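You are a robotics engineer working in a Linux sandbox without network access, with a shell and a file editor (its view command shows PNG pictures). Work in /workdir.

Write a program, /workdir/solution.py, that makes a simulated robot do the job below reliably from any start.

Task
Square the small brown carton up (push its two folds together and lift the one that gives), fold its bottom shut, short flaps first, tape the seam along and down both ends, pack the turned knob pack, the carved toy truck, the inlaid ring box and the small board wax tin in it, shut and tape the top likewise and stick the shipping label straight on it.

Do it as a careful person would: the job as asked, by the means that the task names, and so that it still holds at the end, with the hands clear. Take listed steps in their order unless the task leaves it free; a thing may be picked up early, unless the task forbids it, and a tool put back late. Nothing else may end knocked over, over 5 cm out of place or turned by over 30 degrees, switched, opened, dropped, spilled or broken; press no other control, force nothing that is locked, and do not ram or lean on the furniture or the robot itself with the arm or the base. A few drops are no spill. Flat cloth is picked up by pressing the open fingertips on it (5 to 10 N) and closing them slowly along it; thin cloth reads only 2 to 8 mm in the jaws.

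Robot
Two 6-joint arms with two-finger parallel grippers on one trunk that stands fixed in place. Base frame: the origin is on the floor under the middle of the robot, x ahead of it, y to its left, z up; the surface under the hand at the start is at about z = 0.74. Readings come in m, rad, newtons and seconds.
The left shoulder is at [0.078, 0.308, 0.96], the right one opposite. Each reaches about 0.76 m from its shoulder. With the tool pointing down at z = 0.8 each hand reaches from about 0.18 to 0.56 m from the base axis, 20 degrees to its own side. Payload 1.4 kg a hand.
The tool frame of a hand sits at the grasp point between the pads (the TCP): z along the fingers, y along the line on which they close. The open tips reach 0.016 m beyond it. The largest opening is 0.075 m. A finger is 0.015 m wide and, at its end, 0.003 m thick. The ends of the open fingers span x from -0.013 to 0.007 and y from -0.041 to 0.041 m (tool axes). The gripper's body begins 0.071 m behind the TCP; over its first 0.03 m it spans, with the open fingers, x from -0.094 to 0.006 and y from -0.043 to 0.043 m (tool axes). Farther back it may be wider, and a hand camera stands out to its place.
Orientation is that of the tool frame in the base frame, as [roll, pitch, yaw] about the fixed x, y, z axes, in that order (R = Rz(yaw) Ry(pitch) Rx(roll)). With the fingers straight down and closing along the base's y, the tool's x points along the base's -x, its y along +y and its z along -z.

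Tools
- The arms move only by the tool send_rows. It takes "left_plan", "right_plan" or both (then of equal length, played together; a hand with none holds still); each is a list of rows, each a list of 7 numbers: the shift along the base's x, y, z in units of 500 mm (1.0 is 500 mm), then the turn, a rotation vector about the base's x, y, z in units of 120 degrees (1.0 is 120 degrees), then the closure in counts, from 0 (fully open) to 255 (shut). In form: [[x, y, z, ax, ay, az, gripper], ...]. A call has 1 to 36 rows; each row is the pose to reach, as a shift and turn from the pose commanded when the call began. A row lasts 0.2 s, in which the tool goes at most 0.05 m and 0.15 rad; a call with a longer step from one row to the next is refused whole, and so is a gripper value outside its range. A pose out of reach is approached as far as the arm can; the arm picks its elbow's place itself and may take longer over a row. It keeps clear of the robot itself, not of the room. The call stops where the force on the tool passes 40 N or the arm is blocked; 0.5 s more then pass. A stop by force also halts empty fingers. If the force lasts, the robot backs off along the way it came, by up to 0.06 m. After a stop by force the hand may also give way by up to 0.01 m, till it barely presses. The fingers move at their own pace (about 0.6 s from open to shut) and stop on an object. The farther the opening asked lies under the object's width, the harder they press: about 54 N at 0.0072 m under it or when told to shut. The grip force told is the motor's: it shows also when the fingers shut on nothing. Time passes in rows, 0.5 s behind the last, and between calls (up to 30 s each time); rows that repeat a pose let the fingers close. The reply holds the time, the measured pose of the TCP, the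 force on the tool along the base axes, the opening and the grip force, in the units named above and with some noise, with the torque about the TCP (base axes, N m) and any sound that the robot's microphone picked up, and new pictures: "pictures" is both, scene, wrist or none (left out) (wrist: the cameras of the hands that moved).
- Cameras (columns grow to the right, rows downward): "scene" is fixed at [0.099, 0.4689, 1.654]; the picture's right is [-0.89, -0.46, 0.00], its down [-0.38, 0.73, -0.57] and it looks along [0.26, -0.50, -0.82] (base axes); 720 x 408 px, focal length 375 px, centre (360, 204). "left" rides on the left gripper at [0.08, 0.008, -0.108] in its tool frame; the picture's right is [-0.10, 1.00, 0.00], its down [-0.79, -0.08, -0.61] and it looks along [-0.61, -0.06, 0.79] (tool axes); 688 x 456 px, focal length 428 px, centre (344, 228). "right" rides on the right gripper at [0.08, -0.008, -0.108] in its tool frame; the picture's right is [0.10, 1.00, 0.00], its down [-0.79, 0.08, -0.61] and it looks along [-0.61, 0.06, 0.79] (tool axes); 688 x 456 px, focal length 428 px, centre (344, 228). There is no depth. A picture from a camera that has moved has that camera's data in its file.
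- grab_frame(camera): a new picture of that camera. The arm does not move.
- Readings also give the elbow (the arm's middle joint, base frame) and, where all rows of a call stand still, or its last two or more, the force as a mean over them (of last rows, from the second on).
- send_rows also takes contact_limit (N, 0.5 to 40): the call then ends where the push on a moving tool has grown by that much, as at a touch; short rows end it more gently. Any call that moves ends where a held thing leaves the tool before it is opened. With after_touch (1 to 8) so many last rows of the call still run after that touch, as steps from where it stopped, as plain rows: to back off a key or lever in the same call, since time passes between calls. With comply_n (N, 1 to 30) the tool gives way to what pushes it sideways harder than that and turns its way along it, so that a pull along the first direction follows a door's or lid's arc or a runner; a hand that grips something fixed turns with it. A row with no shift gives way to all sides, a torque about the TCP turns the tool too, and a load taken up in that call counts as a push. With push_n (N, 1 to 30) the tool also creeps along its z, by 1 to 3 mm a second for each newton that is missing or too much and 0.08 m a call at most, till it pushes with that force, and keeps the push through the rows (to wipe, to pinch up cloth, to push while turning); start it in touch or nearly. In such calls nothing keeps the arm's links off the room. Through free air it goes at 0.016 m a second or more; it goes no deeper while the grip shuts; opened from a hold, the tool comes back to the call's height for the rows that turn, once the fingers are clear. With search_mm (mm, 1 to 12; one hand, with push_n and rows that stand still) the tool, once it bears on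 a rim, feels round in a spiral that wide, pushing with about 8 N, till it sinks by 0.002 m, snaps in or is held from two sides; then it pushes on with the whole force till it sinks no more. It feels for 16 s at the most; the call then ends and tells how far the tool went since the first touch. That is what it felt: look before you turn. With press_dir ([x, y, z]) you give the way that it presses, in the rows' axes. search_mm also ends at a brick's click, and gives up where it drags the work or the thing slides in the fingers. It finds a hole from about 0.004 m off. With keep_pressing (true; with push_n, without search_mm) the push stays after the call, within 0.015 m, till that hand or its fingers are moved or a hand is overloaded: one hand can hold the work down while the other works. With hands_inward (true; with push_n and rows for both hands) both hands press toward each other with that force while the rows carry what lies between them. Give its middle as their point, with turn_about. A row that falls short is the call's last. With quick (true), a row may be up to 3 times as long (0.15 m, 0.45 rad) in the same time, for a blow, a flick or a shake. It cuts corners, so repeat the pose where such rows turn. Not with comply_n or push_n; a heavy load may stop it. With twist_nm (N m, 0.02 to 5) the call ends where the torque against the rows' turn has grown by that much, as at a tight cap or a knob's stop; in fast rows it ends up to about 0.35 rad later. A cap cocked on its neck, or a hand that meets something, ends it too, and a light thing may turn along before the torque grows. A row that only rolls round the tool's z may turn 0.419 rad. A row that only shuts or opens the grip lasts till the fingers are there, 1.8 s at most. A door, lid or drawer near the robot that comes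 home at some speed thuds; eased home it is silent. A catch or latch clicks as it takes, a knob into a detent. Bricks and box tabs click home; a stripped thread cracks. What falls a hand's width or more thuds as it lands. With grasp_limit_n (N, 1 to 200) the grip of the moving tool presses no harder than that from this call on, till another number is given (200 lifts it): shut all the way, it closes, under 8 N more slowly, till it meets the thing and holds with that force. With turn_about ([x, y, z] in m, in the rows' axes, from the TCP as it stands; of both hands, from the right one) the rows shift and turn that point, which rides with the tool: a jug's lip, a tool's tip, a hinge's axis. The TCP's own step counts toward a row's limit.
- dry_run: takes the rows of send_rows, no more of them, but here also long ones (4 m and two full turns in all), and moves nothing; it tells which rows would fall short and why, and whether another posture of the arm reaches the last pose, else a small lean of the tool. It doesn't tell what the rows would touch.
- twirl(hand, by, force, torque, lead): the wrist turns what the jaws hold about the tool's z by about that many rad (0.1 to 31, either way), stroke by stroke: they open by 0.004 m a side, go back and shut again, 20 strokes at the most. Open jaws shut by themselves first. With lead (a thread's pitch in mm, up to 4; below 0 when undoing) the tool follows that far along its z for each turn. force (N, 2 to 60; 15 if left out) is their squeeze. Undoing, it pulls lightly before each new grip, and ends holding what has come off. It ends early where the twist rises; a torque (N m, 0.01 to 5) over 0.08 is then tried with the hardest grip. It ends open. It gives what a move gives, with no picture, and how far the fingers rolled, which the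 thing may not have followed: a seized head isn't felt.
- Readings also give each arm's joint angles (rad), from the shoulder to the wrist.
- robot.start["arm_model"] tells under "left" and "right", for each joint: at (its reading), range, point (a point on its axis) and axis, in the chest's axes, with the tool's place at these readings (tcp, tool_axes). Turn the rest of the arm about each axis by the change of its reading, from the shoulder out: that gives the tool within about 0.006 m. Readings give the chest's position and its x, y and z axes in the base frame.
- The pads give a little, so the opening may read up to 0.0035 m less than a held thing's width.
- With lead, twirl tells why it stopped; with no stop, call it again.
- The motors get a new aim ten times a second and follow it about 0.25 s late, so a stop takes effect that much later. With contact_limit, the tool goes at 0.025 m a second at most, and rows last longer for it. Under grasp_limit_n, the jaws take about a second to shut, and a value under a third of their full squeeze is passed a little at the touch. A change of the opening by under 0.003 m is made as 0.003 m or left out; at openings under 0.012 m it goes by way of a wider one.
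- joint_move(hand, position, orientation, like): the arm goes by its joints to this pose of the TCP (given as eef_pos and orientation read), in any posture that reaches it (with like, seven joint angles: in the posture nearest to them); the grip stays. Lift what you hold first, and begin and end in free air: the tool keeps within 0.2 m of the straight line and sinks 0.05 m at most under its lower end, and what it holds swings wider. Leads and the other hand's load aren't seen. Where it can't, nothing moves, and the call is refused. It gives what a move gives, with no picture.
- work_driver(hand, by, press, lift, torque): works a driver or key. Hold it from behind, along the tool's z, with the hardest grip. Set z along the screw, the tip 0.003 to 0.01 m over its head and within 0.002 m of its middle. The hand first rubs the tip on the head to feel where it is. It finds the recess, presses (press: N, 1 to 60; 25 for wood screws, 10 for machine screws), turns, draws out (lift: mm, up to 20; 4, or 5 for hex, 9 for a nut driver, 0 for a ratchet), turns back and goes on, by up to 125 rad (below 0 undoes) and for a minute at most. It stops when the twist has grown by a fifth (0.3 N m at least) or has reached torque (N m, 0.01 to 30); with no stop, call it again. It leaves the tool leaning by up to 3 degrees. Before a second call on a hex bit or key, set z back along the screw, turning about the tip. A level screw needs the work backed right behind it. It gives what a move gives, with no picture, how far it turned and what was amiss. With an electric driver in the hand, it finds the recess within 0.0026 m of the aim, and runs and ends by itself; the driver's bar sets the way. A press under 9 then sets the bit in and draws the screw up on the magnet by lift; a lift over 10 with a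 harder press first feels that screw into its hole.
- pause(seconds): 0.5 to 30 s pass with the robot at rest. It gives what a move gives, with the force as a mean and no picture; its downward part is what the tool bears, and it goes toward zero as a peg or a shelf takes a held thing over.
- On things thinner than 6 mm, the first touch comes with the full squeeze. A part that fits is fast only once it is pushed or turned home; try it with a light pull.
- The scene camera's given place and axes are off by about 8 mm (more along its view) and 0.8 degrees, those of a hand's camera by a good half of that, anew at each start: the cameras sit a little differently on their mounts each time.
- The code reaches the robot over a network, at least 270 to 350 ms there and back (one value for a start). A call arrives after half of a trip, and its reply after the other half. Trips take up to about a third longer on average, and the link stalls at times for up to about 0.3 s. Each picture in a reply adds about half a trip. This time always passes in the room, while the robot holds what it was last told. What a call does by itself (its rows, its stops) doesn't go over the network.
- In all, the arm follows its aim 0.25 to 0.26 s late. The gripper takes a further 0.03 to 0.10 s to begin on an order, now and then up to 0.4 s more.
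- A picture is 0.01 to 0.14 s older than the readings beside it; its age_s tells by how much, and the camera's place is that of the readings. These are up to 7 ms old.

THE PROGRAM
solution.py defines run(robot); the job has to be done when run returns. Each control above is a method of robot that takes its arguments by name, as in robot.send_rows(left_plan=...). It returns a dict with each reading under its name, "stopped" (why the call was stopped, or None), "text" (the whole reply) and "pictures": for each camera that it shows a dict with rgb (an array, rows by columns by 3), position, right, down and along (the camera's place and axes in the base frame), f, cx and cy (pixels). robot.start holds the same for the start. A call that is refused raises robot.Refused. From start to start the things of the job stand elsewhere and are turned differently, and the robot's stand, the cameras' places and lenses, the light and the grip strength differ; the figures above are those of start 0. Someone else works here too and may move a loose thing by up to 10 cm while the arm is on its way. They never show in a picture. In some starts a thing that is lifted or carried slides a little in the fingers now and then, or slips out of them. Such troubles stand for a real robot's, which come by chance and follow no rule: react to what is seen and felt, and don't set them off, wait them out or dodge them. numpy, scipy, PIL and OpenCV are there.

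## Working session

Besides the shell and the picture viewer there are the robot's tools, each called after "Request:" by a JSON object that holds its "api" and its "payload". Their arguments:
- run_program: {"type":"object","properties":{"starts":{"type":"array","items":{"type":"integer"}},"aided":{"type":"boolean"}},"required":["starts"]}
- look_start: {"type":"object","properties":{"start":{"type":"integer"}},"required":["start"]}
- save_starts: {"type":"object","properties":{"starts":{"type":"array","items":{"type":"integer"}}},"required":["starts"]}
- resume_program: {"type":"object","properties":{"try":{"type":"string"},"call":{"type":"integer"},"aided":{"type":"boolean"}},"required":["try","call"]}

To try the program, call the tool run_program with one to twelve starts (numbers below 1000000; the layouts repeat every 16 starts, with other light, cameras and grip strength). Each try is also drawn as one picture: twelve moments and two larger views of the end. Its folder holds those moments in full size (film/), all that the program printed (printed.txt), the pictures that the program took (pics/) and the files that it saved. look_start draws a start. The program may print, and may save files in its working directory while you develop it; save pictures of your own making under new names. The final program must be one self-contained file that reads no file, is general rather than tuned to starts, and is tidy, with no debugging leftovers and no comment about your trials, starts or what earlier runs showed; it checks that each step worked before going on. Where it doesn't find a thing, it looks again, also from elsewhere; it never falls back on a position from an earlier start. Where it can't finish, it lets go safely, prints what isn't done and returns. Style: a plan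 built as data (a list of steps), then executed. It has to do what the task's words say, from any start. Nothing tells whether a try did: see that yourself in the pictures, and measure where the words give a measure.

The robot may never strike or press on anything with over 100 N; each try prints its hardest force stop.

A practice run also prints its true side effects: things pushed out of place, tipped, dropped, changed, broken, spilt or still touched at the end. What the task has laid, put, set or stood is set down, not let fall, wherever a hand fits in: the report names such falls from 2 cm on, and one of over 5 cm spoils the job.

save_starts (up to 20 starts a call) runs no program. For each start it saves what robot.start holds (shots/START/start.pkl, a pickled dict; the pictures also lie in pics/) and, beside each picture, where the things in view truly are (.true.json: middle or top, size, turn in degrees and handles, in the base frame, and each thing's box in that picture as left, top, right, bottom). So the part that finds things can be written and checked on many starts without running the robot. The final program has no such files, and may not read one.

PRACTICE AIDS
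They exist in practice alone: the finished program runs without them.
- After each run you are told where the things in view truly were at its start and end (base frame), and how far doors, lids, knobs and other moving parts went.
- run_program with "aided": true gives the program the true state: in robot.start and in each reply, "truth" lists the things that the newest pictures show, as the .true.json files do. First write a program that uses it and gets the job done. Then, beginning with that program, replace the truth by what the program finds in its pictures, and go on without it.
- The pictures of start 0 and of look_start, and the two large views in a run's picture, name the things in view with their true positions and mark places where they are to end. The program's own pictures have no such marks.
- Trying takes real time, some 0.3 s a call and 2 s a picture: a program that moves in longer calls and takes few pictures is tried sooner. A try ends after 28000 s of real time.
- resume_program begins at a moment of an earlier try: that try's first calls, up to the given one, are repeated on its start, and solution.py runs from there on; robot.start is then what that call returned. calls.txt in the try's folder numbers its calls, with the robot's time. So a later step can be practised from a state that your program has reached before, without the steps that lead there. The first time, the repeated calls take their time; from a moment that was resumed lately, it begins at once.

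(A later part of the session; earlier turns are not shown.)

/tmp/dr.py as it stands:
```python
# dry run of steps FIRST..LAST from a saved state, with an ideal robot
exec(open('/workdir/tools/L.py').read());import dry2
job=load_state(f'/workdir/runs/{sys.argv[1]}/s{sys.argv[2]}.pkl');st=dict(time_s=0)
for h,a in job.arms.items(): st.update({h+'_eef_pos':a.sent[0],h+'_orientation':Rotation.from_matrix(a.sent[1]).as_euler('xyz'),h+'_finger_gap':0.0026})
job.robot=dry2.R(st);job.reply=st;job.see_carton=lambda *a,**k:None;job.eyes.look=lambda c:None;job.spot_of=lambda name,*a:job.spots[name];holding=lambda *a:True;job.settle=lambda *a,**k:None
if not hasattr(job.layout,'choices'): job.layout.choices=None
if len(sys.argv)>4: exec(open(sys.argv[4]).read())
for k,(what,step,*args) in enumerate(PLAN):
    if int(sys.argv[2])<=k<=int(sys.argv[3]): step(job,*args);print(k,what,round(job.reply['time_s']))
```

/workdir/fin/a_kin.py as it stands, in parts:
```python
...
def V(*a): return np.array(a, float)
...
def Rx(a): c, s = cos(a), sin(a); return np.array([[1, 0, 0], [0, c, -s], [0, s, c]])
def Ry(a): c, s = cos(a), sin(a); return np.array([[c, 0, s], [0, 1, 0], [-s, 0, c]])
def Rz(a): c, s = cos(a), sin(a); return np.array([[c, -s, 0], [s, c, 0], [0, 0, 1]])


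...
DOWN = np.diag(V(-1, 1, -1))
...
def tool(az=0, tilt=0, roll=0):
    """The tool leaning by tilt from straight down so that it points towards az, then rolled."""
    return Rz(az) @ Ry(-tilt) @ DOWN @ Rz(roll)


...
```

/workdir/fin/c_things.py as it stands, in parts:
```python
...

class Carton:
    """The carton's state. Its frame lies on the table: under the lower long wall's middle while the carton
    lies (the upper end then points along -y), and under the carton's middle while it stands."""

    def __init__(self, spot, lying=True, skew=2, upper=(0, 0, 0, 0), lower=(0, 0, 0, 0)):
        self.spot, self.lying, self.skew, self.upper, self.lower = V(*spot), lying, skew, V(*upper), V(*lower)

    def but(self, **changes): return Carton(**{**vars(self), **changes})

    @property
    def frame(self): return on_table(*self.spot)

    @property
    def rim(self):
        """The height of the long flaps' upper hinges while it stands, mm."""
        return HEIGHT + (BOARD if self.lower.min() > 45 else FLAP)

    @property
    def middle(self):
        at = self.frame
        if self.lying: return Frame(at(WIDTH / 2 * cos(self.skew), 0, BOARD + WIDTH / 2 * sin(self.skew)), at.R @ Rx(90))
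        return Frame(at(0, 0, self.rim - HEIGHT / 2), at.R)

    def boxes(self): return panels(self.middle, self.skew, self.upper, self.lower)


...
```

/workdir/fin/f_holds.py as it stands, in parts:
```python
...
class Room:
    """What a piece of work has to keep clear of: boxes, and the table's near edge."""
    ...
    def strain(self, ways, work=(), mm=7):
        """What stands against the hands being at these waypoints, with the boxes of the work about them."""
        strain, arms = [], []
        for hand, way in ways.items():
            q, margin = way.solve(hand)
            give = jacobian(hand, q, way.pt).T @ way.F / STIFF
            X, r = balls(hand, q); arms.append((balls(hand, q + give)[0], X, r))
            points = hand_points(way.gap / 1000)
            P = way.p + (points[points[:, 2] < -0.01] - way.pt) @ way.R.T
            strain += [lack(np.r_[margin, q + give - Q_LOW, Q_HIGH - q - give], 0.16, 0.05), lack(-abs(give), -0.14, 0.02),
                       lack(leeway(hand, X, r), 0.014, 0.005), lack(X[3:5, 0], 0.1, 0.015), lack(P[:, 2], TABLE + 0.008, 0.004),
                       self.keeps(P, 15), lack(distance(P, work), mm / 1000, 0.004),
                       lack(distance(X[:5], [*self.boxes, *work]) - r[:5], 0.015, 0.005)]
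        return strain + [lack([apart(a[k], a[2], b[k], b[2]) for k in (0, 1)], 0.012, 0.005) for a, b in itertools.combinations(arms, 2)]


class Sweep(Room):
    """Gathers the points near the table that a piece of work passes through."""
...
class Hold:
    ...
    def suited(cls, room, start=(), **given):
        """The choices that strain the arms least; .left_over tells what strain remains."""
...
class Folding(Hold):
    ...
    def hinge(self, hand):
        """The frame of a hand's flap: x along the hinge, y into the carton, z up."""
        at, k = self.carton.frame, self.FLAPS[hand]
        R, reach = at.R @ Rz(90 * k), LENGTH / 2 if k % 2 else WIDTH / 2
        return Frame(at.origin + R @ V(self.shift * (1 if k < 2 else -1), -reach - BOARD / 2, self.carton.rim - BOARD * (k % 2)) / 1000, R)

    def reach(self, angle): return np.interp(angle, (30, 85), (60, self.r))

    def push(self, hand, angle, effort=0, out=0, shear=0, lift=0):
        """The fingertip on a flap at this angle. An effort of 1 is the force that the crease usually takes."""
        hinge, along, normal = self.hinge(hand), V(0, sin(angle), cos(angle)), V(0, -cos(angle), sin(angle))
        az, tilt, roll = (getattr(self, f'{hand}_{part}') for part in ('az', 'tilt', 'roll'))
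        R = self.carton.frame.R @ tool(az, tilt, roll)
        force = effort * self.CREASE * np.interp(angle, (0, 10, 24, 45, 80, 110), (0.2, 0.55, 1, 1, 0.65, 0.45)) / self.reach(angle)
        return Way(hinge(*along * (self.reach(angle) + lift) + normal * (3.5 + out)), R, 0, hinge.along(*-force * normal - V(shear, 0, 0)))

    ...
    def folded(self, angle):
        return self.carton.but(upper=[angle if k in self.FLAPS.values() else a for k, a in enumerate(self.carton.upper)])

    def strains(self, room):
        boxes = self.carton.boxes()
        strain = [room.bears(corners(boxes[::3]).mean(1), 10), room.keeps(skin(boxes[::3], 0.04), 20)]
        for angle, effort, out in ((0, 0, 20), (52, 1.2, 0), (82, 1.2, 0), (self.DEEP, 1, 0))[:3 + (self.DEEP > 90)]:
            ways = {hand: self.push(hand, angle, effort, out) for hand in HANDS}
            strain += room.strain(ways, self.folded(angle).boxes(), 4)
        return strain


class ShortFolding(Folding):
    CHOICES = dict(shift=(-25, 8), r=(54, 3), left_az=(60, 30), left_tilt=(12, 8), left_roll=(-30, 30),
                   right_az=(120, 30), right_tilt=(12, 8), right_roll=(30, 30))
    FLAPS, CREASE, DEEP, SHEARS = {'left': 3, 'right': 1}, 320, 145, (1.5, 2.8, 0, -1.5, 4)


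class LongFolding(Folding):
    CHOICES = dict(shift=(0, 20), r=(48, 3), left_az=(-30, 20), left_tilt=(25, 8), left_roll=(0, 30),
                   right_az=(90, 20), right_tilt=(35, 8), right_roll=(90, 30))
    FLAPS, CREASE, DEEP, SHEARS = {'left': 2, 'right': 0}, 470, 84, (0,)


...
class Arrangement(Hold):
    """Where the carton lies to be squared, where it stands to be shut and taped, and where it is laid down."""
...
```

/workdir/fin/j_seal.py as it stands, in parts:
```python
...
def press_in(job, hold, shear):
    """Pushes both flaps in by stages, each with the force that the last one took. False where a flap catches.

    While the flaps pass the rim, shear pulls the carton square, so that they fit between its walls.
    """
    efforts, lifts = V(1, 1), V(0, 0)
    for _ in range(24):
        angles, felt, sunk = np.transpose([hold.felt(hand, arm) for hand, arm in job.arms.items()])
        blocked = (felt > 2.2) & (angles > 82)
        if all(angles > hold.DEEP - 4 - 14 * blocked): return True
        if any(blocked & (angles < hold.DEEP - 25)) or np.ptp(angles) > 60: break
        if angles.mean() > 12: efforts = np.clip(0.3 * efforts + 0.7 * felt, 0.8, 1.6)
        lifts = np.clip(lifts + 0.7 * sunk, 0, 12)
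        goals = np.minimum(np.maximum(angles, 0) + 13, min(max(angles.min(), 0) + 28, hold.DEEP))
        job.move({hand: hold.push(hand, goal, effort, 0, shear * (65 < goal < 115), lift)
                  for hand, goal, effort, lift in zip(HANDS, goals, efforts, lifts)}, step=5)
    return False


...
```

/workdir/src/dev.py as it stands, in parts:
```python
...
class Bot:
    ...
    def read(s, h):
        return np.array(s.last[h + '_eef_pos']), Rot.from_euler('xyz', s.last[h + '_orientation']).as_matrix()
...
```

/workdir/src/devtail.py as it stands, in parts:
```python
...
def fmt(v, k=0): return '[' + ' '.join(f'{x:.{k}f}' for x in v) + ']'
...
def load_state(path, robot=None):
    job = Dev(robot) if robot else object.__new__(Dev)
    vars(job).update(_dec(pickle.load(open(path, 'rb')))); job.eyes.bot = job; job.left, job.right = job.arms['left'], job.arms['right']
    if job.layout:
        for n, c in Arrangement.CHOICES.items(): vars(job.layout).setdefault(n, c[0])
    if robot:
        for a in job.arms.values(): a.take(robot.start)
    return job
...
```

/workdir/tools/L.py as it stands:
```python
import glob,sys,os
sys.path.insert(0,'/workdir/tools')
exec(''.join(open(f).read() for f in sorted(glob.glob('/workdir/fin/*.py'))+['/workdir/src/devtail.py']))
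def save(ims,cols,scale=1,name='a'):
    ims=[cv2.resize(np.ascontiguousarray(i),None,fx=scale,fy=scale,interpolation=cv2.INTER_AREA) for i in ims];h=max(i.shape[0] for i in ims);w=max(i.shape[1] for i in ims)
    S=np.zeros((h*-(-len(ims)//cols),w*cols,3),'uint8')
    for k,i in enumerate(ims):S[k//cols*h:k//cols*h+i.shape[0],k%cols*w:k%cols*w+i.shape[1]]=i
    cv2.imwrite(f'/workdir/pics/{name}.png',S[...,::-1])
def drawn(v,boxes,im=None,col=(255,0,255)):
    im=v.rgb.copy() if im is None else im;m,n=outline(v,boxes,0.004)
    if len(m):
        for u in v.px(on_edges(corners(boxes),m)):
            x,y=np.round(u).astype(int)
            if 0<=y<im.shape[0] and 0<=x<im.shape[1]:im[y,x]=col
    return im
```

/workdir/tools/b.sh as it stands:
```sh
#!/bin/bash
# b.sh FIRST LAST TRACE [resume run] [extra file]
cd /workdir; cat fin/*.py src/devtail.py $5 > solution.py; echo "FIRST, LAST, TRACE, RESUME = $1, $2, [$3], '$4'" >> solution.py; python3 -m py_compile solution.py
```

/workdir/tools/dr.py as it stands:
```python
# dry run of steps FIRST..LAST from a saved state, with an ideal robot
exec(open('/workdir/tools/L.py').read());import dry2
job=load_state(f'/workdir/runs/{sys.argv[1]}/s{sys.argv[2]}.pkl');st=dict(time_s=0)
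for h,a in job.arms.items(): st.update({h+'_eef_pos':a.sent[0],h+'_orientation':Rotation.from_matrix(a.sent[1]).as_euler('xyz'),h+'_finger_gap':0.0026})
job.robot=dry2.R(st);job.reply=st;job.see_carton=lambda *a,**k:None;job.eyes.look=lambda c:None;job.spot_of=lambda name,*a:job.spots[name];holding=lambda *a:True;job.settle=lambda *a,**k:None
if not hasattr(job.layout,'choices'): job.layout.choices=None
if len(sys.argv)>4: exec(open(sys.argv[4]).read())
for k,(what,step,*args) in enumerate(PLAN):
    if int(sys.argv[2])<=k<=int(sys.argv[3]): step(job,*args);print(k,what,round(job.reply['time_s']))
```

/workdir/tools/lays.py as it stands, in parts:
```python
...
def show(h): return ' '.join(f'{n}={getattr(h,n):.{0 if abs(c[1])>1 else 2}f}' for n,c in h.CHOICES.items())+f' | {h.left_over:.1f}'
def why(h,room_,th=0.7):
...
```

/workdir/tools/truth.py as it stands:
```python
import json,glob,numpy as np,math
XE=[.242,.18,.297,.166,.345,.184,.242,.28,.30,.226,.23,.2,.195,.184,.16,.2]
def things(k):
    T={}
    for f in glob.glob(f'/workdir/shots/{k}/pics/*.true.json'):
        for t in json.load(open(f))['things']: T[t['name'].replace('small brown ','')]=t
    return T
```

```bash
cd /workdir && sed -n 1,70p runs/077_start0/printed.txt | cut -c1-110 | awk '{k=$0; sub(/^#[0-9]+ /,"",k); if (substr(k,1,60)!=p) print; p=substr(k,1,60)}' | head -42
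```

```text
  ShortFolding -14 54 52 14 -24 62 21 46 | 2.1
#171 l[-139 -14 264] F[0 0 0] r[140 -13 263] F[0 0 -0] ft=2 lW=83 c[362 -132 866]-39/90
#172 r[138 -16 259] F[-0 -0 1] ft=2 lW=83 c[362 -132 866]-39/90
#173 l[-122 -13 231] F[-0 -0 1] r[121 -14 232] F[-0 -0 0] ft=2 lW=83 c[362 -131 866]-39/90
#174 l[-106 -13 231] F[4 -0 -0] r[103 -13 230] F[-4 -0 -0] ft=2 lb=12 lW=83 rb=12 c[360 -129 866]-39/90
#175 l[-95 -14 228] F[6 -0 -2] r[85 -12 225] F[-5 -1 0] bb=-2 ft=2 lb=22 lW=83 rb=32 c[360 -128 866]-39/90
#176 l[-84 -14 223] F[5 0 -2] r[69 -15 215] F[-3 -0 -2] bb=-5 fb=-2 ft=2 lb=33 lW=83 rb=50 c[361 -128 866]-39/
#177 l[-73 -14 215] F[4 0 -3] r[69 -12 206] F[-3 -1 -3] bb=-5 fb=-2 ft=2 lb=45 lW=84 rb=59 c[363 -130 866]-39/
#178 l[-64 -15 205] F[3 0 -4] r[66 -15 199] F[-3 -2 -3] bb=-4 fb=-2 ft=2 lb=59 lW=86 rb=67 c[364 -131 866]-40/
#179 l[-58 -14 188] F[2 2 -3] r[62 -16 189] F[-2 -2 -2] bb=-4 fb=-2 ft=2 lb=77 lW=87 rb=79 c[364 -132 866]-40/
#180 l[-57 -13 168] F[0 2 -2] r[61 -16 185] F[-2 -0 -4] bb=-4 fb=-2 lb=98 lW=88 rb=83 c[364 -132 866]-40/90
#181 l[-60 -13 154] F[-0 2 -1] r[61 -16 185] F[-1 0 -7] bb=-4 fb=-2 lb=114 lW=88 rb=82 c[364 -132 866]-40/90
#182 l[-60 -13 153] F[-0 2 -1] r[61 -17 185] F[-1 1 -9] bb=-4 fb=-2 lb=114 lW=88 rb=82 c[364 -132 866]-40/90
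#183 l[-60 -13 153] F[-0 2 -1] r[61 -16 185] F[-1 1 -9] bb=-4 fb=-2 lb=114 lW=88 rb=82 c[364 -132 866]-40/90
#185 l[-60 -12 153] F[-0 2 -1] r[61 -16 185] F[-1 1 -9] bb=-4 fb=-2 lb=114 lW=88 rb=82 c[364 -132 866]-40/90
#186 l[-60 -13 153] F[-0 2 -1] r[61 -16 185] F[-1 1 -9] bb=-4 fb=-2 lb=114 lW=88 rb=82 c[364 -132 866]-40/90
#188 l[-60 -12 153] F[-0 2 -1] r[61 -16 185] F[-1 1 -9] bb=-4 fb=-2 lb=114 lW=88 rb=82 c[364 -132 866]-40/90
#192 l[-60 -12 153] F[-1 2 -1] r[61 -16 185] F[-1 1 -9] bb=-4 fb=-2 lb=115 lW=88 rb=82 c[364 -132 866]-40/90
#194 l[-61 -13 153] F[-1 2 -0] r[61 -16 185] F[-1 1 -9] bb=-4 fb=-2 lb=115 lW=88 rb=82 c[364 -131 866]-40/90
#195 l[-61 -12 153] F[-1 2 -0] r[61 -16 185] F[-1 1 -9] bb=-4 fb=-2 lb=115 lW=88 rb=83 c[364 -131 866]-40/90
#198 l[-62 -14 192] F[-0 0 1] r[61 -16 199] F[-1 0 -1] bb=-4 lb=74 lW=88 rb=69 c[362 -130 866]-40/90
#199 l[-59 -5 173] F[-0 2 -1] r[57 -21 183] F[-0 -2 -3] bb=-4 lb=94 lW=89 rb=85 c[361 -131 866]-41/90
#200 l[-63 -4 153] F[-0 2 -1] r[59 -21 183] F[1 1 -8] bb=-4 fb=-2 lb=115 lW=89 rb=85 c[361 -131 866]-41/90
#201 l[-64 -4 149] F[-0 1 -1] r[61 -22 183] F[1 1 -10] bb=-4 fb=-2 lb=119 lW=89 rb=84 c[361 -131 866]-41/90
#202 l[-61 -11 194] F[0 -0 0] r[60 -18 198] F[-1 -0 -0] bb=-4 fb=-2 lb=74 lW=87 rb=69 c[358 -127 866]-41/90
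#203 l[-59 -11 179] F[0 -0 -2] r[56 -17 184] F[0 1 -4] bb=-4 lb=88 lW=87 rb=84 c[358 -127 866]-41/90
#204 l[-61 -11 158] F[-0 -0 -0] r[59 -15 185] F[1 3 -7] bb=-4 lb=108 lW=87 rb=82 c[358 -127 866]-41/90
#205 l[-63 -11 151] F[0 -0 -1] r[59 -15 185] F[1 2 -9] bb=-4 lb=115 lW=87 rb=82 c[358 -127 866]-41/90
#206 l[-63 -11 151] F[0 -0 -1] r[58 -15 185] F[1 2 -9] bb=-4 lb=115 lW=87 rb=82 c[358 -127 866]-41/90
#207 l[-62 -11 152] F[0 -0 -2] r[58 -15 184] F[1 2 -9] bb=-4 lb=113 lW=87 rb=82 c[358 -127 866]-41/90
#208 l[-62 -11 152] F[0 -0 -1] r[58 -15 184] F[1 2 -9] bb=-4 lb=113 lW=87 rb=82 c[358 -127 866]-41/90
#209 l[-62 -11 152] F[0 -0 -2] r[58 -15 184] F[1 2 -9] bb=-4 lb=113 lW=87 rb=82 c[358 -127 866]-41/90
#212 l[-62 -11 152] F[0 -0 -2] r[59 -15 184] F[1 2 -9] bb=-4 lb=113 lW=87 rb=82 c[358 -127 866]-41/90
#213 l[-61 -11 152] F[0 -0 -2] r[58 -15 185] F[1 2 -9] bb=-4 lb=113 lW=87 rb=82 c[358 -127 866]-41/90
#214 l[-61 -11 152] F[0 -0 -2] r[58 -15 184] F[1 2 -9] bb=-4 lb=113 lW=87 rb=82 c[358 -127 866]-41/90
#220 l[-62 -11 151] F[-0 -0 -1] r[58 -15 185] F[1 2 -9] bb=-4 lb=115 lW=87 rb=82 c[358 -127 866]-41/90
#221 l[-62 -11 151] F[-0 -0 -1] r[58 -15 184] F[1 2 -9] bb=-4 lb=115 lW=87 rb=82 c[358 -127 866]-41/90
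#227 l[-61 -11 193] F[-0 -0 1] r[60 -15 198] F[-1 -1 -0] bb=-4 lb=75 lW=87 rb=68 c[357 -126 866]-41/90
#228 l[-59 -17 177] F[0 -1 -2] r[56 -13 186] F[-0 1 -3] bb=-4 lb=89 lW=87 rb=82 c[356 -127 866]-41/90
#229 l[-61 -16 160] F[0 -1 -2] r[58 -9 186] F[1 3 -6] bb=-4 lb=105 lW=87 rb=81 c[357 -126 866]-41/90
#230 l[-62 -17 154] F[0 -1 -2] r[58 -9 186] F[1 2 -7] bb=-4 lb=111 lW=87 rb=81 c[357 -126 866]-41/90
#231 l[-61 -17 154] F[0 -1 -1] r[58 -9 186] F[1 2 -8] bb=-4 lb=111 lW=87 rb=81 c[357 -126 866]-41/90
```

```bash
cd /workdir && python3 - <<'E'
p='fin/c_things.py'; s=open(p).read()
s=s.replace('''class Carton:''','''def backed(panel, mm):
    """A panel's box made thicker by mm on its inner face, or on its outer face where mm is negative."""
    middle, axes, half = panel
    return middle + axes[:, 1] * mm / 2000, axes, half + V(0, abs(mm) / 2000, 0)


class Carton:''')
open(p,'w').write(s)
p='fin/f_holds.py'; s=open(p).read()
s=s.replace("            strain += room.strain(ways, self.folded(angle).boxes(), 4)","""            flaps = self.folded(min(angle, 135)).boxes()[1::3]
            strain += room.strain(ways, [backed(flap, 25 if k in self.FLAPS.values() else -90) for k, flap in enumerate(flaps) if k % 2 or self.DEEP < 90], 0)
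            strain += room.strain(ways, [backed(flap, -90) for flap in flaps[::2]], 8)[6::8] * (self.DEEP > 90)""")
open(p,'w').write(s)
E
python3 - <<'E'
p='/workdir/fin/f_holds.py'; s=open(p).read()
a=s.index("            flaps = self.folded(min"); b=s.index("        return strain\n\n\nclass ShortFolding")
s=s[:a]+'''            flaps = enumerate(self.folded(min(angle, 130)).boxes()[1::3])
            work = [backed(flap, 25) if k in self.FLAPS.values() else backed(backed(flap, -90), 4) for k, flap in flaps if k % 2 or self.DEEP > 90 or k in self.FLAPS.values()]
            strain += room.strain(ways, work, 3)
'''+s[b:]
s=s.replace(" for k, flap in flaps if k % 2 or self.DEEP > 90 or k in self.FLAPS.values()]"," for k, flap in flaps if k in self.FLAPS.values() or k % 2 == 0]")
s=s.replace("left_az=(60, 30), left_tilt=(12, 8), left_roll=(-30, 30),\n                   right_az=(120, 30), right_tilt=(12, 8), right_roll=(30, 30))","left_az=(30, 30), left_tilt=(15, 8), left_roll=(-30, 40),\n                   right_az=(130, 30), right_tilt=(15, 8), right_roll=(60, 40))")
open(p,'w').write(s)
E
cat > /tmp/t2.py <<'E'
exec(open('/workdir/tools/lays.py').read())
room=Room([],0.2);rng=np.random.default_rng(0)
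for spot in ((.42,-.07,-39),(.42,-.12,-35),(.38,-.2,-40),(.36,-.17,-50)):
  for lower in (0,90):
    c=Carton(spot,False,88,lower=[lower]*4)
    hs=[ShortFolding.suited(room,st,carton=c) for st in [()]+[(0,54,rng.uniform(-60,60),15,rng.uniform(-180,180),rng.uniform(90,200),15,rng.uniform(-90,270)) for _ in range(9)]]
    print(spot,lower,'default',round(hs[0].left_over,1))
    for h in sorted(hs,key=lambda h:h.left_over)[:2]: print('   ',show(h),why(h,room))
E
python3 /tmp/t2.py | sed 's/left_/l/g;s/right_/r/g'
```

```text
(0.42, -0.07, -39) 0 default 10.7
    shift=13 r=29 laz=-7 ltilt=28 lroll=9 raz=266 rtilt=-21 rroll=-73 | 0.8 r:lim=0.8
    shift=19 r=35 laz=58 ltilt=5 lroll=-179 raz=112 rtilt=38 rroll=-4 | 2.1 r:lim=0.7 l:lim=1.0 apart=1.6 l:work=1.7 r:work=2.1
(0.42, -0.07, -39) 90 default 3.5
    shift=-7 r=39 laz=-20 ltilt=14 lroll=-258 raz=51 rtilt=9 rroll=64 | 1.3 l:work=1.3
    shift=-11 r=34 laz=-17 ltilt=29 lroll=106 raz=96 rtilt=10 rroll=116 | 1.4 l:work=1.4
(0.42, -0.12, -35) 0 default 5.3
    shift=-8 r=39 laz=-25 ltilt=14 lroll=104 raz=183 rtilt=-20 rroll=205 | 1.0 r:lim=1.0 l:work=0.8
    shift=3 r=34 laz=-20 ltilt=34 lroll=95 raz=229 rtilt=-20 rroll=216 | 1.2 r:lim=1.1 apart=0.8 l:work=1.2 r:work=0.7
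(0.42, -0.12, -35) 90 default 10.1
    shift=-10 r=34 laz=0 ltilt=28 lroll=-227 raz=218 rtilt=-6 rroll=-110 | 1.2 l:work=1.2
    shift=15 r=31 laz=-133 ltilt=-18 lroll=1 raz=211 rtilt=-3 rroll=-92 | 1.7 r:lim=1.6 apart=1.0 l:work=1.7 r:work=1.4
(0.38, -0.2, -40) 0 default 5.7
    shift=17 r=24 laz=-26 ltilt=26 lroll=5 raz=119 rtilt=39 rroll=341 | 0.8 r:work=0.8
    shift=31 r=33 laz=12 ltilt=23 lroll=-215 raz=186 rtilt=-8 rroll=-113 | 1.1 l:work=1.1 r:work=0.9
(0.38, -0.2, -40) 90 default 5.2
    shift=-10 r=41 laz=-35 ltilt=11 lroll=97 raz=133 rtilt=0 rroll=91 | 1.2 l:work=1.2 r:work=1.0
    shift=-16 r=39 laz=22 ltilt=20 lroll=-40 raz=132 rtilt=10 rroll=94 | 1.3 l:work=1.3
(0.36, -0.17, -50) 0 default 5.2
    shift=-31 r=35 laz=7 ltilt=25 lroll=268 raz=184 rtilt=-5 rroll=77 | 1.3 l:work=1.3
    shift=-2 r=39 laz=-20 ltilt=15 lroll=102 raz=90 rtilt=9 rroll=98 | 1.3 l:work=1.3
(0.36, -0.17, -50) 90 default 5.2
    shift=4 r=37 laz=-31 ltilt=11 lroll=90 raz=163 rtilt=9 rroll=215 | 1.0 l:work=1.0 r:work=0.9
    shift=4 r=37 laz=146 ltilt=-10 lroll=-93 raz=171 rtilt=9 rroll=223 | 1.0 l:work=1.0 r:work=0.8
```

```bash
cd /workdir && python3 - <<'E'
p='/workdir/fin/f_holds.py'; s=open(p).read()
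s=s.replace("def reach(self, angle): return np.interp(angle, (30, 85), (60, self.r))","def reach(self, angle): return np.interp(angle, (30, min(self.DEEP, 130)), (60, self.r))")
s=s.replace("""        az, tilt, roll = (getattr(self, f'{hand}_{part}') for part in ('az', 'tilt', 'roll'))
        R = self.carton.frame.R @ tool(az, tilt, roll)
""","""        inward, aside, yaw = (getattr(self, f'{hand}_{part}') for part in ('inward', 'aside', 'yaw'))
        R = hinge.R @ Rx(inward) @ Ry(aside) @ Rz(yaw) @ DOWN
""")
a=s.index("    CHOICES = dict(shift=(-25, 8)"); b=s.index("    FLAPS, CREASE, DEEP, SHEARS = {'left': 3")
s=s[:a]+"""    CHOICES = dict(shift=(0, 15), r=(40, 4), left_inward=(15, 10), left_aside=(0, 10), left_yaw=(0, 40),
                   right_inward=(5, 10), right_aside=(0, 10), right_yaw=(0, 40))
"""+s[b:]
a=s.index("    CHOICES = dict(shift=(0, 20), r=(48, 3)"); b=s.index("    FLAPS, CREASE, DEEP, SHEARS = {'left': 2")
s=s[:a]+"""    CHOICES = dict(shift=(0, 20), r=(48, 3), left_inward=(30, 10), left_aside=(0, 15), left_yaw=(0, 40),
                   right_inward=(35, 10), right_aside=(0, 15), right_yaw=(0, 40))
"""+s[b:]
open(p,'w').write(s)
E
cat > /tmp/t2.py <<'E'
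exec(open('/workdir/tools/lays.py').read())
room=Room([],0.2)
K={'s':ShortFolding,'l':LongFolding}[sys.argv[1]]
spots=((.42,-.07,-39),(.42,-.12,-35),(.38,-.2,-40),(.36,-.17,-50))
res=[]
for ly in eval(sys.argv[2]):
  for ry in eval(sys.argv[3]):
    K.CHOICES['left_yaw']=(ly,40);K.CHOICES['right_yaw']=(ry,40)
    hs=[K.suited(room,carton=Carton(spot,False,88,upper=V(0,85,0,85)*(K is LongFolding),lower=[lower]*4)) for spot in spots for lower in (0,90)]
    res.append((np.mean([h.left_over for h in hs]),ly,ry,fmt([h.left_over for h in hs],1),fmt(np.median([h.choices for h in hs],0))))
for r in sorted(res)[:6]: print(*r)
E
(python3 /tmp/t2.py s "(-120,-60,0,60,120,180)" "(-120,-60,0)" &  python3 /tmp/t2.py s "(-120,-60,0,60,120,180)" "(60,120,180)"; wait)
```

```text
0.4135022187174434 -60 180 [0.4 0.5 0.5 0.6 0.4 0.5 0.2 0.3] [16 34 13 -4 -26 -5 -5 221]
0.578163822373019 0 180 [0.8 0.6 0.6 0.5 0.3 0.3 0.9 0.7] [27 35 19 -2 -4 -8 -3 220]
0.6534408689969462 180 120 [0.3 0.9 1.0 0.5 0.2 0.4 0.8 1.1] [-1 31 27 4 186 7 -12 69]
0.6555900032962921 -120 60 [1.3 0.6 1.3 0.3 0.2 0.4 0.6 0.6] [-8 32 26 3 -107 4 -9 66]
0.7459487476638565 180 60 [1.4 0.4 0.9 0.5 0.4 1.1 0.9 0.5] [5 32 28 5 188 5 -13 69]
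0.7571223741512697 -60 120 [1.8 0.4 1.1 0.8 0.6 0.3 0.6 0.4] [-3 32 28 -7 -34 5 -12 71]
0.3613704375606819 -60 -60 [0.6 0.3 0.3 0.2 0.4 0.2 0.6 0.3] [6 36 13 -3 -33 -3 -7 -88]
0.4185327200445298 -60 -120 [0.4 0.3 0.4 0.4 0.6 0.2 0.8 0.2] [7 34 19 -4 -34 -0 -9 -121]
0.4338025166936204 -120 -120 [0.3 0.8 0.3 0.4 0.3 0.4 0.3 0.6] [8 32 25 3 -106 -5 -6 -125]
0.4425328125425029 -60 0 [0.5 0.6 0.3 0.4 0.5 0.3 0.4 0.5] [-2 35 14 -5 -35 -1 -12 -22]
0.47330303813117747 0 -60 [1.0 0.4 0.2 0.3 0.3 0.4 0.8 0.3] [10 33 22 -4 -24 -3 -10 -71]
0.6552572825873573 -120 -60 [0.8 1.5 0.2 0.4 0.4 0.2 0.7 1.1] [-4 34 17 1 -105 -3 -7 -78]
```

```bash
cd /workdir && (python3 /tmp/t2.py l "(-120,-60,0,60,120,180)" "(-120,-60,0)" &  python3 /tmp/t2.py l "(-120,-60,0,60,120,180)" "(60,120,180)"; wait)
```

```text
0.040627925402132725 -60 -60 [0.0 0.0 0.0 0.0 0.1 0.0 0.1 0.0] [-6 48 30 19 -76 36 1 -53]
0.04241757413408001 -120 -120 [0.0 0.0 0.0 0.0 0.0 0.0 0.1 0.0] [-5 48 31 21 -91 36 6 -62]
0.04259696702718316 -120 0 [0.0 0.0 0.0 0.0 0.0 0.0 0.1 0.0] [-7 48 31 21 -92 35 0 0]
0.0430377534519058 -60 -120 [0.0 0.0 0.1 0.0 0.1 0.0 0.1 0.0] [-4 48 30 20 -77 38 7 -63]
0.047241349617112224 -60 0 [0.0 0.0 0.0 0.0 0.1 0.0 0.1 0.0] [-5 48 30 19 -76 36 -0 -18]
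0.052656132371651565 -120 -60 [0.0 0.0 0.1 0.0 0.0 0.1 0.1 0.1] [-4 48 31 23 -98 37 2 -55]
0.049686622270828304 -120 120 [0.0 0.0 0.1 0.1 0.0 0.0 0.1 0.0] [-6 48 32 21 -96 38 1 123]
0.05219104441063736 -120 60 [0.1 0.0 0.0 0.1 0.0 0.0 0.1 0.0] [-1 48 31 24 -101 37 1 63]
0.07364085480830708 -60 120 [0.1 0.1 0.0 0.0 0.2 0.1 0.1 0.1] [-11 48 34 18 -76 39 -4 155]
0.1605450950193819 180 120 [0.3 0.2 0.2 0.2 0.2 0.1 0.1 0.1] [-6 47 38 28 207 51 -2 99]
0.2447269693856965 -60 60 [0.1 0.1 0.1 0.1 0.2 0.3 0.3 0.8] [-5 48 32 20 -76 39 -3 101]
0.2970896003337853 -120 180 [0.0 0.0 1.7 0.1 0.3 0.1 0.1 0.0] [-8 48 34 20 -88 38 -3 176]
```

```bash
cd /workdir && python3 - <<'E'
p='/workdir/fin/f_holds.py'; s=open(p).read()
a=s.index("    CHOICES = dict(shift=(0, 15), r=(40, 4)"); b=s.index("    FLAPS, CREASE, DEEP, SHEARS = {'left': 3")
s=s[:a]+"""    CHOICES = dict(shift=(4, 15), r=(40, 4), left_inward=(15, 10), left_aside=(-3, 10), left_yaw=(-35, 40),
                   right_inward=(0, 10), right_aside=(-7, 10), right_yaw=(-80, 40))
"""+s[b:]
a=s.index("    CHOICES = dict(shift=(0, 20), r=(48, 3)"); b=s.index("    FLAPS, CREASE, DEEP, SHEARS = {'left': 2")
s=s[:a]+"""    CHOICES = dict(shift=(0, 12), r=(52, 3), left_inward=(35, 8), left_aside=(15, 12), left_yaw=(-80, 40),
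                   right_inward=(38, 8), right_aside=(0, 12), right_yaw=(-45, 40))
"""+s[b:]
open(p,'w').write(s)
p='fin/j_seal.py'; s=open(p).read()
s=s.replace("efforts, lifts = V(1, 1), V(0, 0)","efforts, lifts, angles = V(1, 1), V(0, 0), V(-90, -90)")
s=s.replace("        angles, felt, sunk = np.transpose([","        before, (angles, felt, sunk) = angles, np.transpose([")
s=s.replace("blocked = (felt > 2.2) & (angles > 82)","blocked = (felt > 1.7) & (angles > 72) & (angles < before + 4)")
open(p,'w').write(s)
p='src/devtail.py'; s=open(p).read()
s=s.replace("        for n, c in Arrangement.CHOICES.items(): vars(job.layout).setdefault(n, c[0])","        old = '2 left_az' in vars(job.layout) and '2 left_yaw' not in vars(job.layout)\n        for n, c in Arrangement.CHOICES.items():\n            if n not in vars(job.layout) or old and n[0] in '2356': setattr(job.layout, n, c[0])")
open(p,'w').write(s)
E
tools/b.sh 6 9 "6,7,9" 072_start0; python3 tools/dr.py 072_start0 6 7 2>&1 | tail -5
```

```text
  ShortFolding 24 34 28 -9 -28 -8 -26 -84 | 0.5
6 short 33
  LongFolding -1 52 35 19 -73 38 0 -45 | 0.0
7 long 55
```

Request:
{"api": "resume_program", "payload": {"try": "072_start0", "call": 168, "aided": true}}

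```text
start 0: the program ran to its end; ended at 620 s after 141 calls; force stops 0; side effects: none; picture: runs/078_start0/film.png
truly, at the start (base frame, m): small brown carton middle [0.506, -0.221, 0.742], turned -89.0 degrees; turned knob pack middle [0.447, 0.208, 0.758], turned -175.0 degrees; small brown carton inside top [0.461, -0.222, 0.818], turned -89.0 degrees; carved toy truck middle [0.492, 0.017, 0.759], turned 97.0 degrees; inlaid ring box middle [0.363, -0.055, 0.759], turned -13.0 degrees; small board wax tin middle [0.323, 0.085, 0.755], turned -37.0 degrees; shipping label middle [0.594, 0.043, 0.815], turned -102.0 degrees; small brown carton left bottom flap middle [0.42, -0.188, 0.748], turned to 0.0 degrees (shut 90.0, open 0.0); small brown carton front bottom flap middle [0.417, -0.223, 0.742], turned to 0.0 degrees (shut 90.0, open 0.0); small brown carton left wall middle [0.505, -0.186, 0.748], turned to 2.0 degrees (shut 90.0, open 0.0); small brown carton back bottom flap middle [0.42, -0.373, 0.751], turned to 0.0 degrees (shut 90.0, open 0.0); small brown carton back wall middle [0.509, -0.371, 0.751], turned to 178.0 degrees (shut 90.0, open 0.0); small brown carton left top flap middle [0.59, -0.184, 0.748], turned to 0.0 degrees (shut 90.0, open 0.0); small brown carton front top flap middle [0.595, -0.219, 0.742], turned to 0.0 degrees (shut 90.0, open 0.0); small brown carton back top flap middle [0.598, -0.369, 0.751], turned to 0.0 degrees (shut 90.0, open 0.0); label feeder middle [0.619, 0.038, 0.777], turned -102.0 degrees
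truly, at the end (base frame, m): small brown carton middle [0.368, -0.136, 0.866], turned -40.0 degrees; turned knob pack middle [0.447, 0.208, 0.758], turned -175.0 degrees; small brown carton inside top [0.417, -0.077, 0.911], turned -40.0 degrees; carved toy truck middle [0.557, 0.187, 0.759], turned 96.0 degrees; inlaid ring box middle [0.336, 0.179, 0.759], turned -13.0 degrees; small board wax tin middle [0.323, 0.085, 0.755], turned -37.0 degrees; shipping label middle [0.594, 0.043, 0.815], turned -102.0 degrees; small brown carton left bottom flap middle [0.361, -0.031, 0.924], turned to 74.3 degrees (shut 90.0, open 0.0); small brown carton back bottom flap middle [0.472, -0.02, 0.955], turned to -4.0 degrees (shut 90.0, open 0.0); small brown carton front bottom flap middle [0.367, -0.137, 0.955], turned to -1.4 degrees (shut 90.0, open 0.0); small brown carton left wall middle [0.334, -0.007, 0.866], turned to 87.9 degrees (shut 90.0, open 0.0); small brown carton back wall middle [0.471, -0.022, 0.866], turned to 92.1 degrees (shut 90.0, open 0.0); small brown carton right bottom flap middle [0.476, -0.125, 0.916], turned to 86.4 degrees (shut 90.0, open 0.0); small brown carton left top flap middle [0.334, -0.007, 0.782], turned to 0.0 degrees (shut 90.0, open 0.0); small brown carton right wall middle [0.505, -0.151, 0.866], turned to 87.9 degrees (shut 90.0, open 0.0); small brown carton back top flap middle [0.47, -0.022, 0.778], turned to 0.2 degrees (shut 90.0, open 0.0)
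truly, parts that move: small brown carton left bottom flap turns from 90 (shut) to 0 (open) degrees: 0 at the start, 0 to 123.9 on the way, 74.3 at the end; small brown carton front bottom flap turns from 90 (shut) to 0 (open) degrees: 0 at the start, -2.6 to 0.6 on the way, -1.4 at the end; small brown carton left wall turns from 90 (shut) to 0 (open) degrees: 2 at the start, 2 to 91 on the way, 87.9 at the end; small brown carton back bottom flap turns from 90 (shut) to 0 (open) degrees: 0 at the start, -4.6 to 0 on the way, -4 at the end; small brown carton back wall turns from 90 (shut) to 0 (open) degrees: 178 at the start, 89 to 178 on the way, 92.1 at the end; small brown carton left top flap turns from 90 (shut) to 0 (open) degrees: 0 at the start, 0 to 0 on the way, 0 at the end; small brown carton front top flap turns from 90 (shut) to 0 (open) degrees: 0 at the start, 0 to 0 on the way, 0 at the end; small brown carton back top flap turns from 90 (shut) to 0 (open) degrees: 0 at the start, 0 to 0.9 on the way, 0.2 at the end
b=-4 ft=2 lb=124 lW=89 rb=141 c[368 -136 866]-40/90
#277 l[-78 29 155] F[-6 -1 -2] r[87 19 146] F[4 1 -3] bb=-4 ft=2 lb=124 lW=89 rb=141 c[368 -136 866]-40/90
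#278 l[-79 30 155] F[-7 -1 -3] r[87 19 146] F[5 1 -4] bb=-4 ft=2 lb=124 lW=89 rb=141 c[368 -136 866]-40/90
#279 l[-79 30 155] F[-7 -1 -3] r[88 19 146] F[5 1 -4] bb=-4 ft=2 lb=124 lW=89 rb=141 c[368 -136 866]-40/90
#280 l[-80 29 154] F[-7 -1 -4] r[88 19 146] F[6 1 -5] bb=-4 ft=2 lb=124 lW=89 rb=141 c[368 -136 866]-40/90
#281 l[-79 29 154] F[-8 -1 -4] r[88 20 146] F[6 1 -5] bb=-4 ft=2 lb=124 lW=89 rb=141 c[368 -136 866]-40/90
#282 l[-79 29 154] F[-8 -1 -3] r[88 20 146] F[6 1 -5] bb=-4 ft=2 lb=124 lW=89 rb=141 c[368 -136 866]-40/90
#283 l[-79 29 154] F[-8 -1 -3] r[88 20 146] F[6 1 -5] bb=-4 ft=2 lb=124 lW=89 rb=141 c[368 -136 866]-40/90
#284 l[-79 29 154] F[-8 -1 -3] r[88 20 146] F[6 1 -5] bb=-4 ft=2 lb=124 lW=89 rb=141 c[368 -136 866]-40/90
#285 l[-79 29 154] F[-8 -1 -3] r[88 20 146] F[6 1 -5] bb=-4 ft=2 lb=124 lW=89 rb=141 c[368 -136 866]-40/90
#286 l[-79 29 154] F[-8 -1 -3] r[88 20 146] F[6 1 -5] bb=-4 ft=2 lb=124 lW=89 rb=141 c[368 -136 866]-40/90
#287 l[-79 29 154] F[-8 -1 -3] r[88 20 146] F[6 1 -5] bb=-4 ft=2 lb=124 lW=89 rb=141 c[368 -136 866]-40/90
#288 l[-79 29 154] F[-8 -1 -3] r[88 20 146] F[6 1 -5] bb=-4 ft=2 lb=124 lW=89 rb=141 c[368 -136 866]-40/90
#289 l[-79 29 154] F[-8 -1 -3] r[88 20 146] F[6 1 -5] bb=-4 ft=2 lb=124 lW=89 rb=141 c[368 -136 866]-40/90
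#290 l[-79 29 154] F[-8 -1 -3] r[88 20 146] F[6 1 -5] bb=-4 ft=2 lb=124 lW=89 rb=141 c[368 -136 866]-40/90
#291 l[-80 29 154] F[-8 -1 -4] r[88 20 146] F[6 1 -5] bb=-4 ft=2 lb=124 lW=89 rb=141 c[368 -136 866]-40/90
#292 l[-80 29 154] F[-8 -1 -4] r[88 20 146] F[6 1 -5] bb=-4 ft=2 lb=124 lW=89 rb=141 c[368 -136 866]-40/90
#293 l[-80 29 154] F[-8 -1 -4] r[88 20 146] F[6 1 -5] bb=-4 ft=2 lb=124 lW=89 rb=141 c[368 -136 866]-40/90
#294 l[-79 29 154] F[-8 -1 -4] r[88 20 146] F[6 1 -5] bb=-4 ft=2 lb=124 lW=89 rb=141 c[368 -136 866]-40/90
#295 l[-79 29 154] F[-8 -1 -4] r[88 20 146] F[6 1 -5] bb=-4 ft=2 lb=124 lW=89 rb=141 c[368 -136 866]-40/90
#296 l[-72 27 187] F[-0 -1 1] r[61 15 185] F[-0 -0 1] bb=-4 ft=2 lb=74 lW=88 rb=87 c[367 -136 866]-40/90
#298 l[-68 26 187] F[-0 -0 1] r[65 22 188] F[-0 -1 1] bb=-4 ft=2 lb=74 lW=88 rb=86 c[368 -136 866]-40/90
#299 l[-67 26 247] F[-1 -0 1] r[65 24 250] F[-0 -1 1] bb=-4 ft=2 lb=74 lW=88 rb=86 c[368 -136 866]-40/90
  see #309 [425 -74 -39] 0.83 n5 sk89 [-3 84 -1 84] err[3 8 0]1
FAILED 6 short #309: a flap catches
```

```bash
cd /workdir && python3 - <<'E'
p='/workdir/fin/f_holds.py'; s=open(p).read()
s=s.replace("""        inward, aside, yaw = (getattr(self, f'{hand}_{part}') for part in ('inward', 'aside', 'yaw'))
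        R = hinge.R @ Rx(inward) @ Ry(aside) @ Rz(yaw) @ DOWN
""","""        inward, aside, yaw, back = (getattr(self, f'{hand}_{part}', 0) for part in ('inward', 'aside', 'yaw', 'back'))
        R = hinge.R @ Rx(inward - np.interp(angle, (85, 130), (0, back))) @ Ry(aside) @ Rz(yaw) @ DOWN
""")
s=s.replace("left_yaw=(-35, 40),\n                   right_inward=(0, 10), right_aside=(-7, 10), right_yaw=(-80, 40))","left_yaw=(-35, 40), left_back=(15, 10),\n                   right_inward=(5, 10), right_aside=(-7, 10), right_yaw=(-80, 40), right_back=(12, 10))")
s=s.replace("self.folded(min(angle, 130))","self.folded(angle)")
open(p,'w').write(s)
E
(python3 /tmp/t2.py s "(-120,-60,-20,20,60,180)" "(-120,-80,-40)" &  python3 /tmp/t2.py s "(-120,-60,-20,20,60,180)" "(0,60,200)"; wait)
```

```text
0.318035458044325 -60 60 [0.5 0.2 0.6 0.2 0.2 0.2 0.3 0.3] [-2 36 27 -2 -37 15 8 -16 39 10]
0.32620288641489215 -60 0 [0.5 0.5 0.5 0.3 0.2 0.1 0.2 0.4] [4 36 24 -3 -36 14 7 -17 33 7]
0.33800364710360875 -60 200 [0.7 0.5 0.4 0.2 0.1 0.2 0.3 0.2] [14 37 21 -4 -34 13 -2 -8 235 10]
0.45057978200023174 -120 0 [0.7 0.6 0.6 0.4 0.3 0.1 0.3 0.5] [-13 32 29 3 -173 10 0 -7 19 3]
0.49310264200308773 20 200 [0.8 0.2 0.7 0.2 0.7 0.5 0.4 0.3] [27 38 22 -2 22 19 -4 -8 225 10]
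0.507097158594909 -120 200 [0.5 0.5 0.4 0.5 0.2 0.4 0.5 1.0] [7 32 29 5 -167 7 -1 -10 240 9]
0.24498116108110238 -60 -120 [0.3 0.2 0.3 0.2 0.2 0.2 0.3 0.2] [9 37 19 -4 -33 13 -3 -10 -114 12]
0.27954015143650807 -60 -40 [0.5 0.2 0.2 0.3 0.2 0.2 0.3 0.3] [9 37 21 -2 -35 14 -1 -14 -82 8]
0.2841888096947881 -60 -80 [0.3 0.2 0.4 0.3 0.2 0.2 0.3 0.3] [8 37 23 -3 -35 14 0 -14 -90 11]
0.333449037787026 -20 -80 [0.4 0.6 0.2 0.2 0.3 0.2 0.2 0.5] [16 37 19 -4 -33 15 -1 -14 -90 11]
0.5985054950955875 -20 -120 [0.7 0.4 0.6 0.5 1.4 0.7 0.1 0.3] [27 39 18 -3 -13 16 -2 -11 -112 12]
0.6535202021899635 60 -80 [1.1 0.3 0.8 1.0 0.3 0.8 0.6 0.3] [14 37 25 -7 51 16 3 -16 -78 10]
```

```bash
cd /workdir && sed -i 's/any(blocked \& (angles < hold.DEEP - 25))/any(blocked \& (angles < hold.DEEP - 18))/' fin/j_seal.py && sed -i 's/left_inward=(15, 10), left_aside=(-3, 10)/left_inward=(18, 10), left_aside=(-3, 10)/; s/right_inward=(5, 10), right_aside=(-7, 10), right_yaw=(-80, 40)/right_inward=(0, 10), right_aside=(-10, 10), right_yaw=(-100, 40)/; s/left_back=(15, 10)/left_back=(17, 8)/; s/right_back=(12, 10)/right_back=(14, 8)/' fin/f_holds.py; tools/b.sh 6 9 "7,9" 072_start0; python3 tools/dr.py 072_start0 6 7 2>&1 | tail -5
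```

```text
  ShortFolding 21 35 26 -0 -32 16 -6 -22 -110 8 | 0.5
6 short 47
  LongFolding -1 52 35 19 -73 38 0 -45 | 0.0
7 long 70
```

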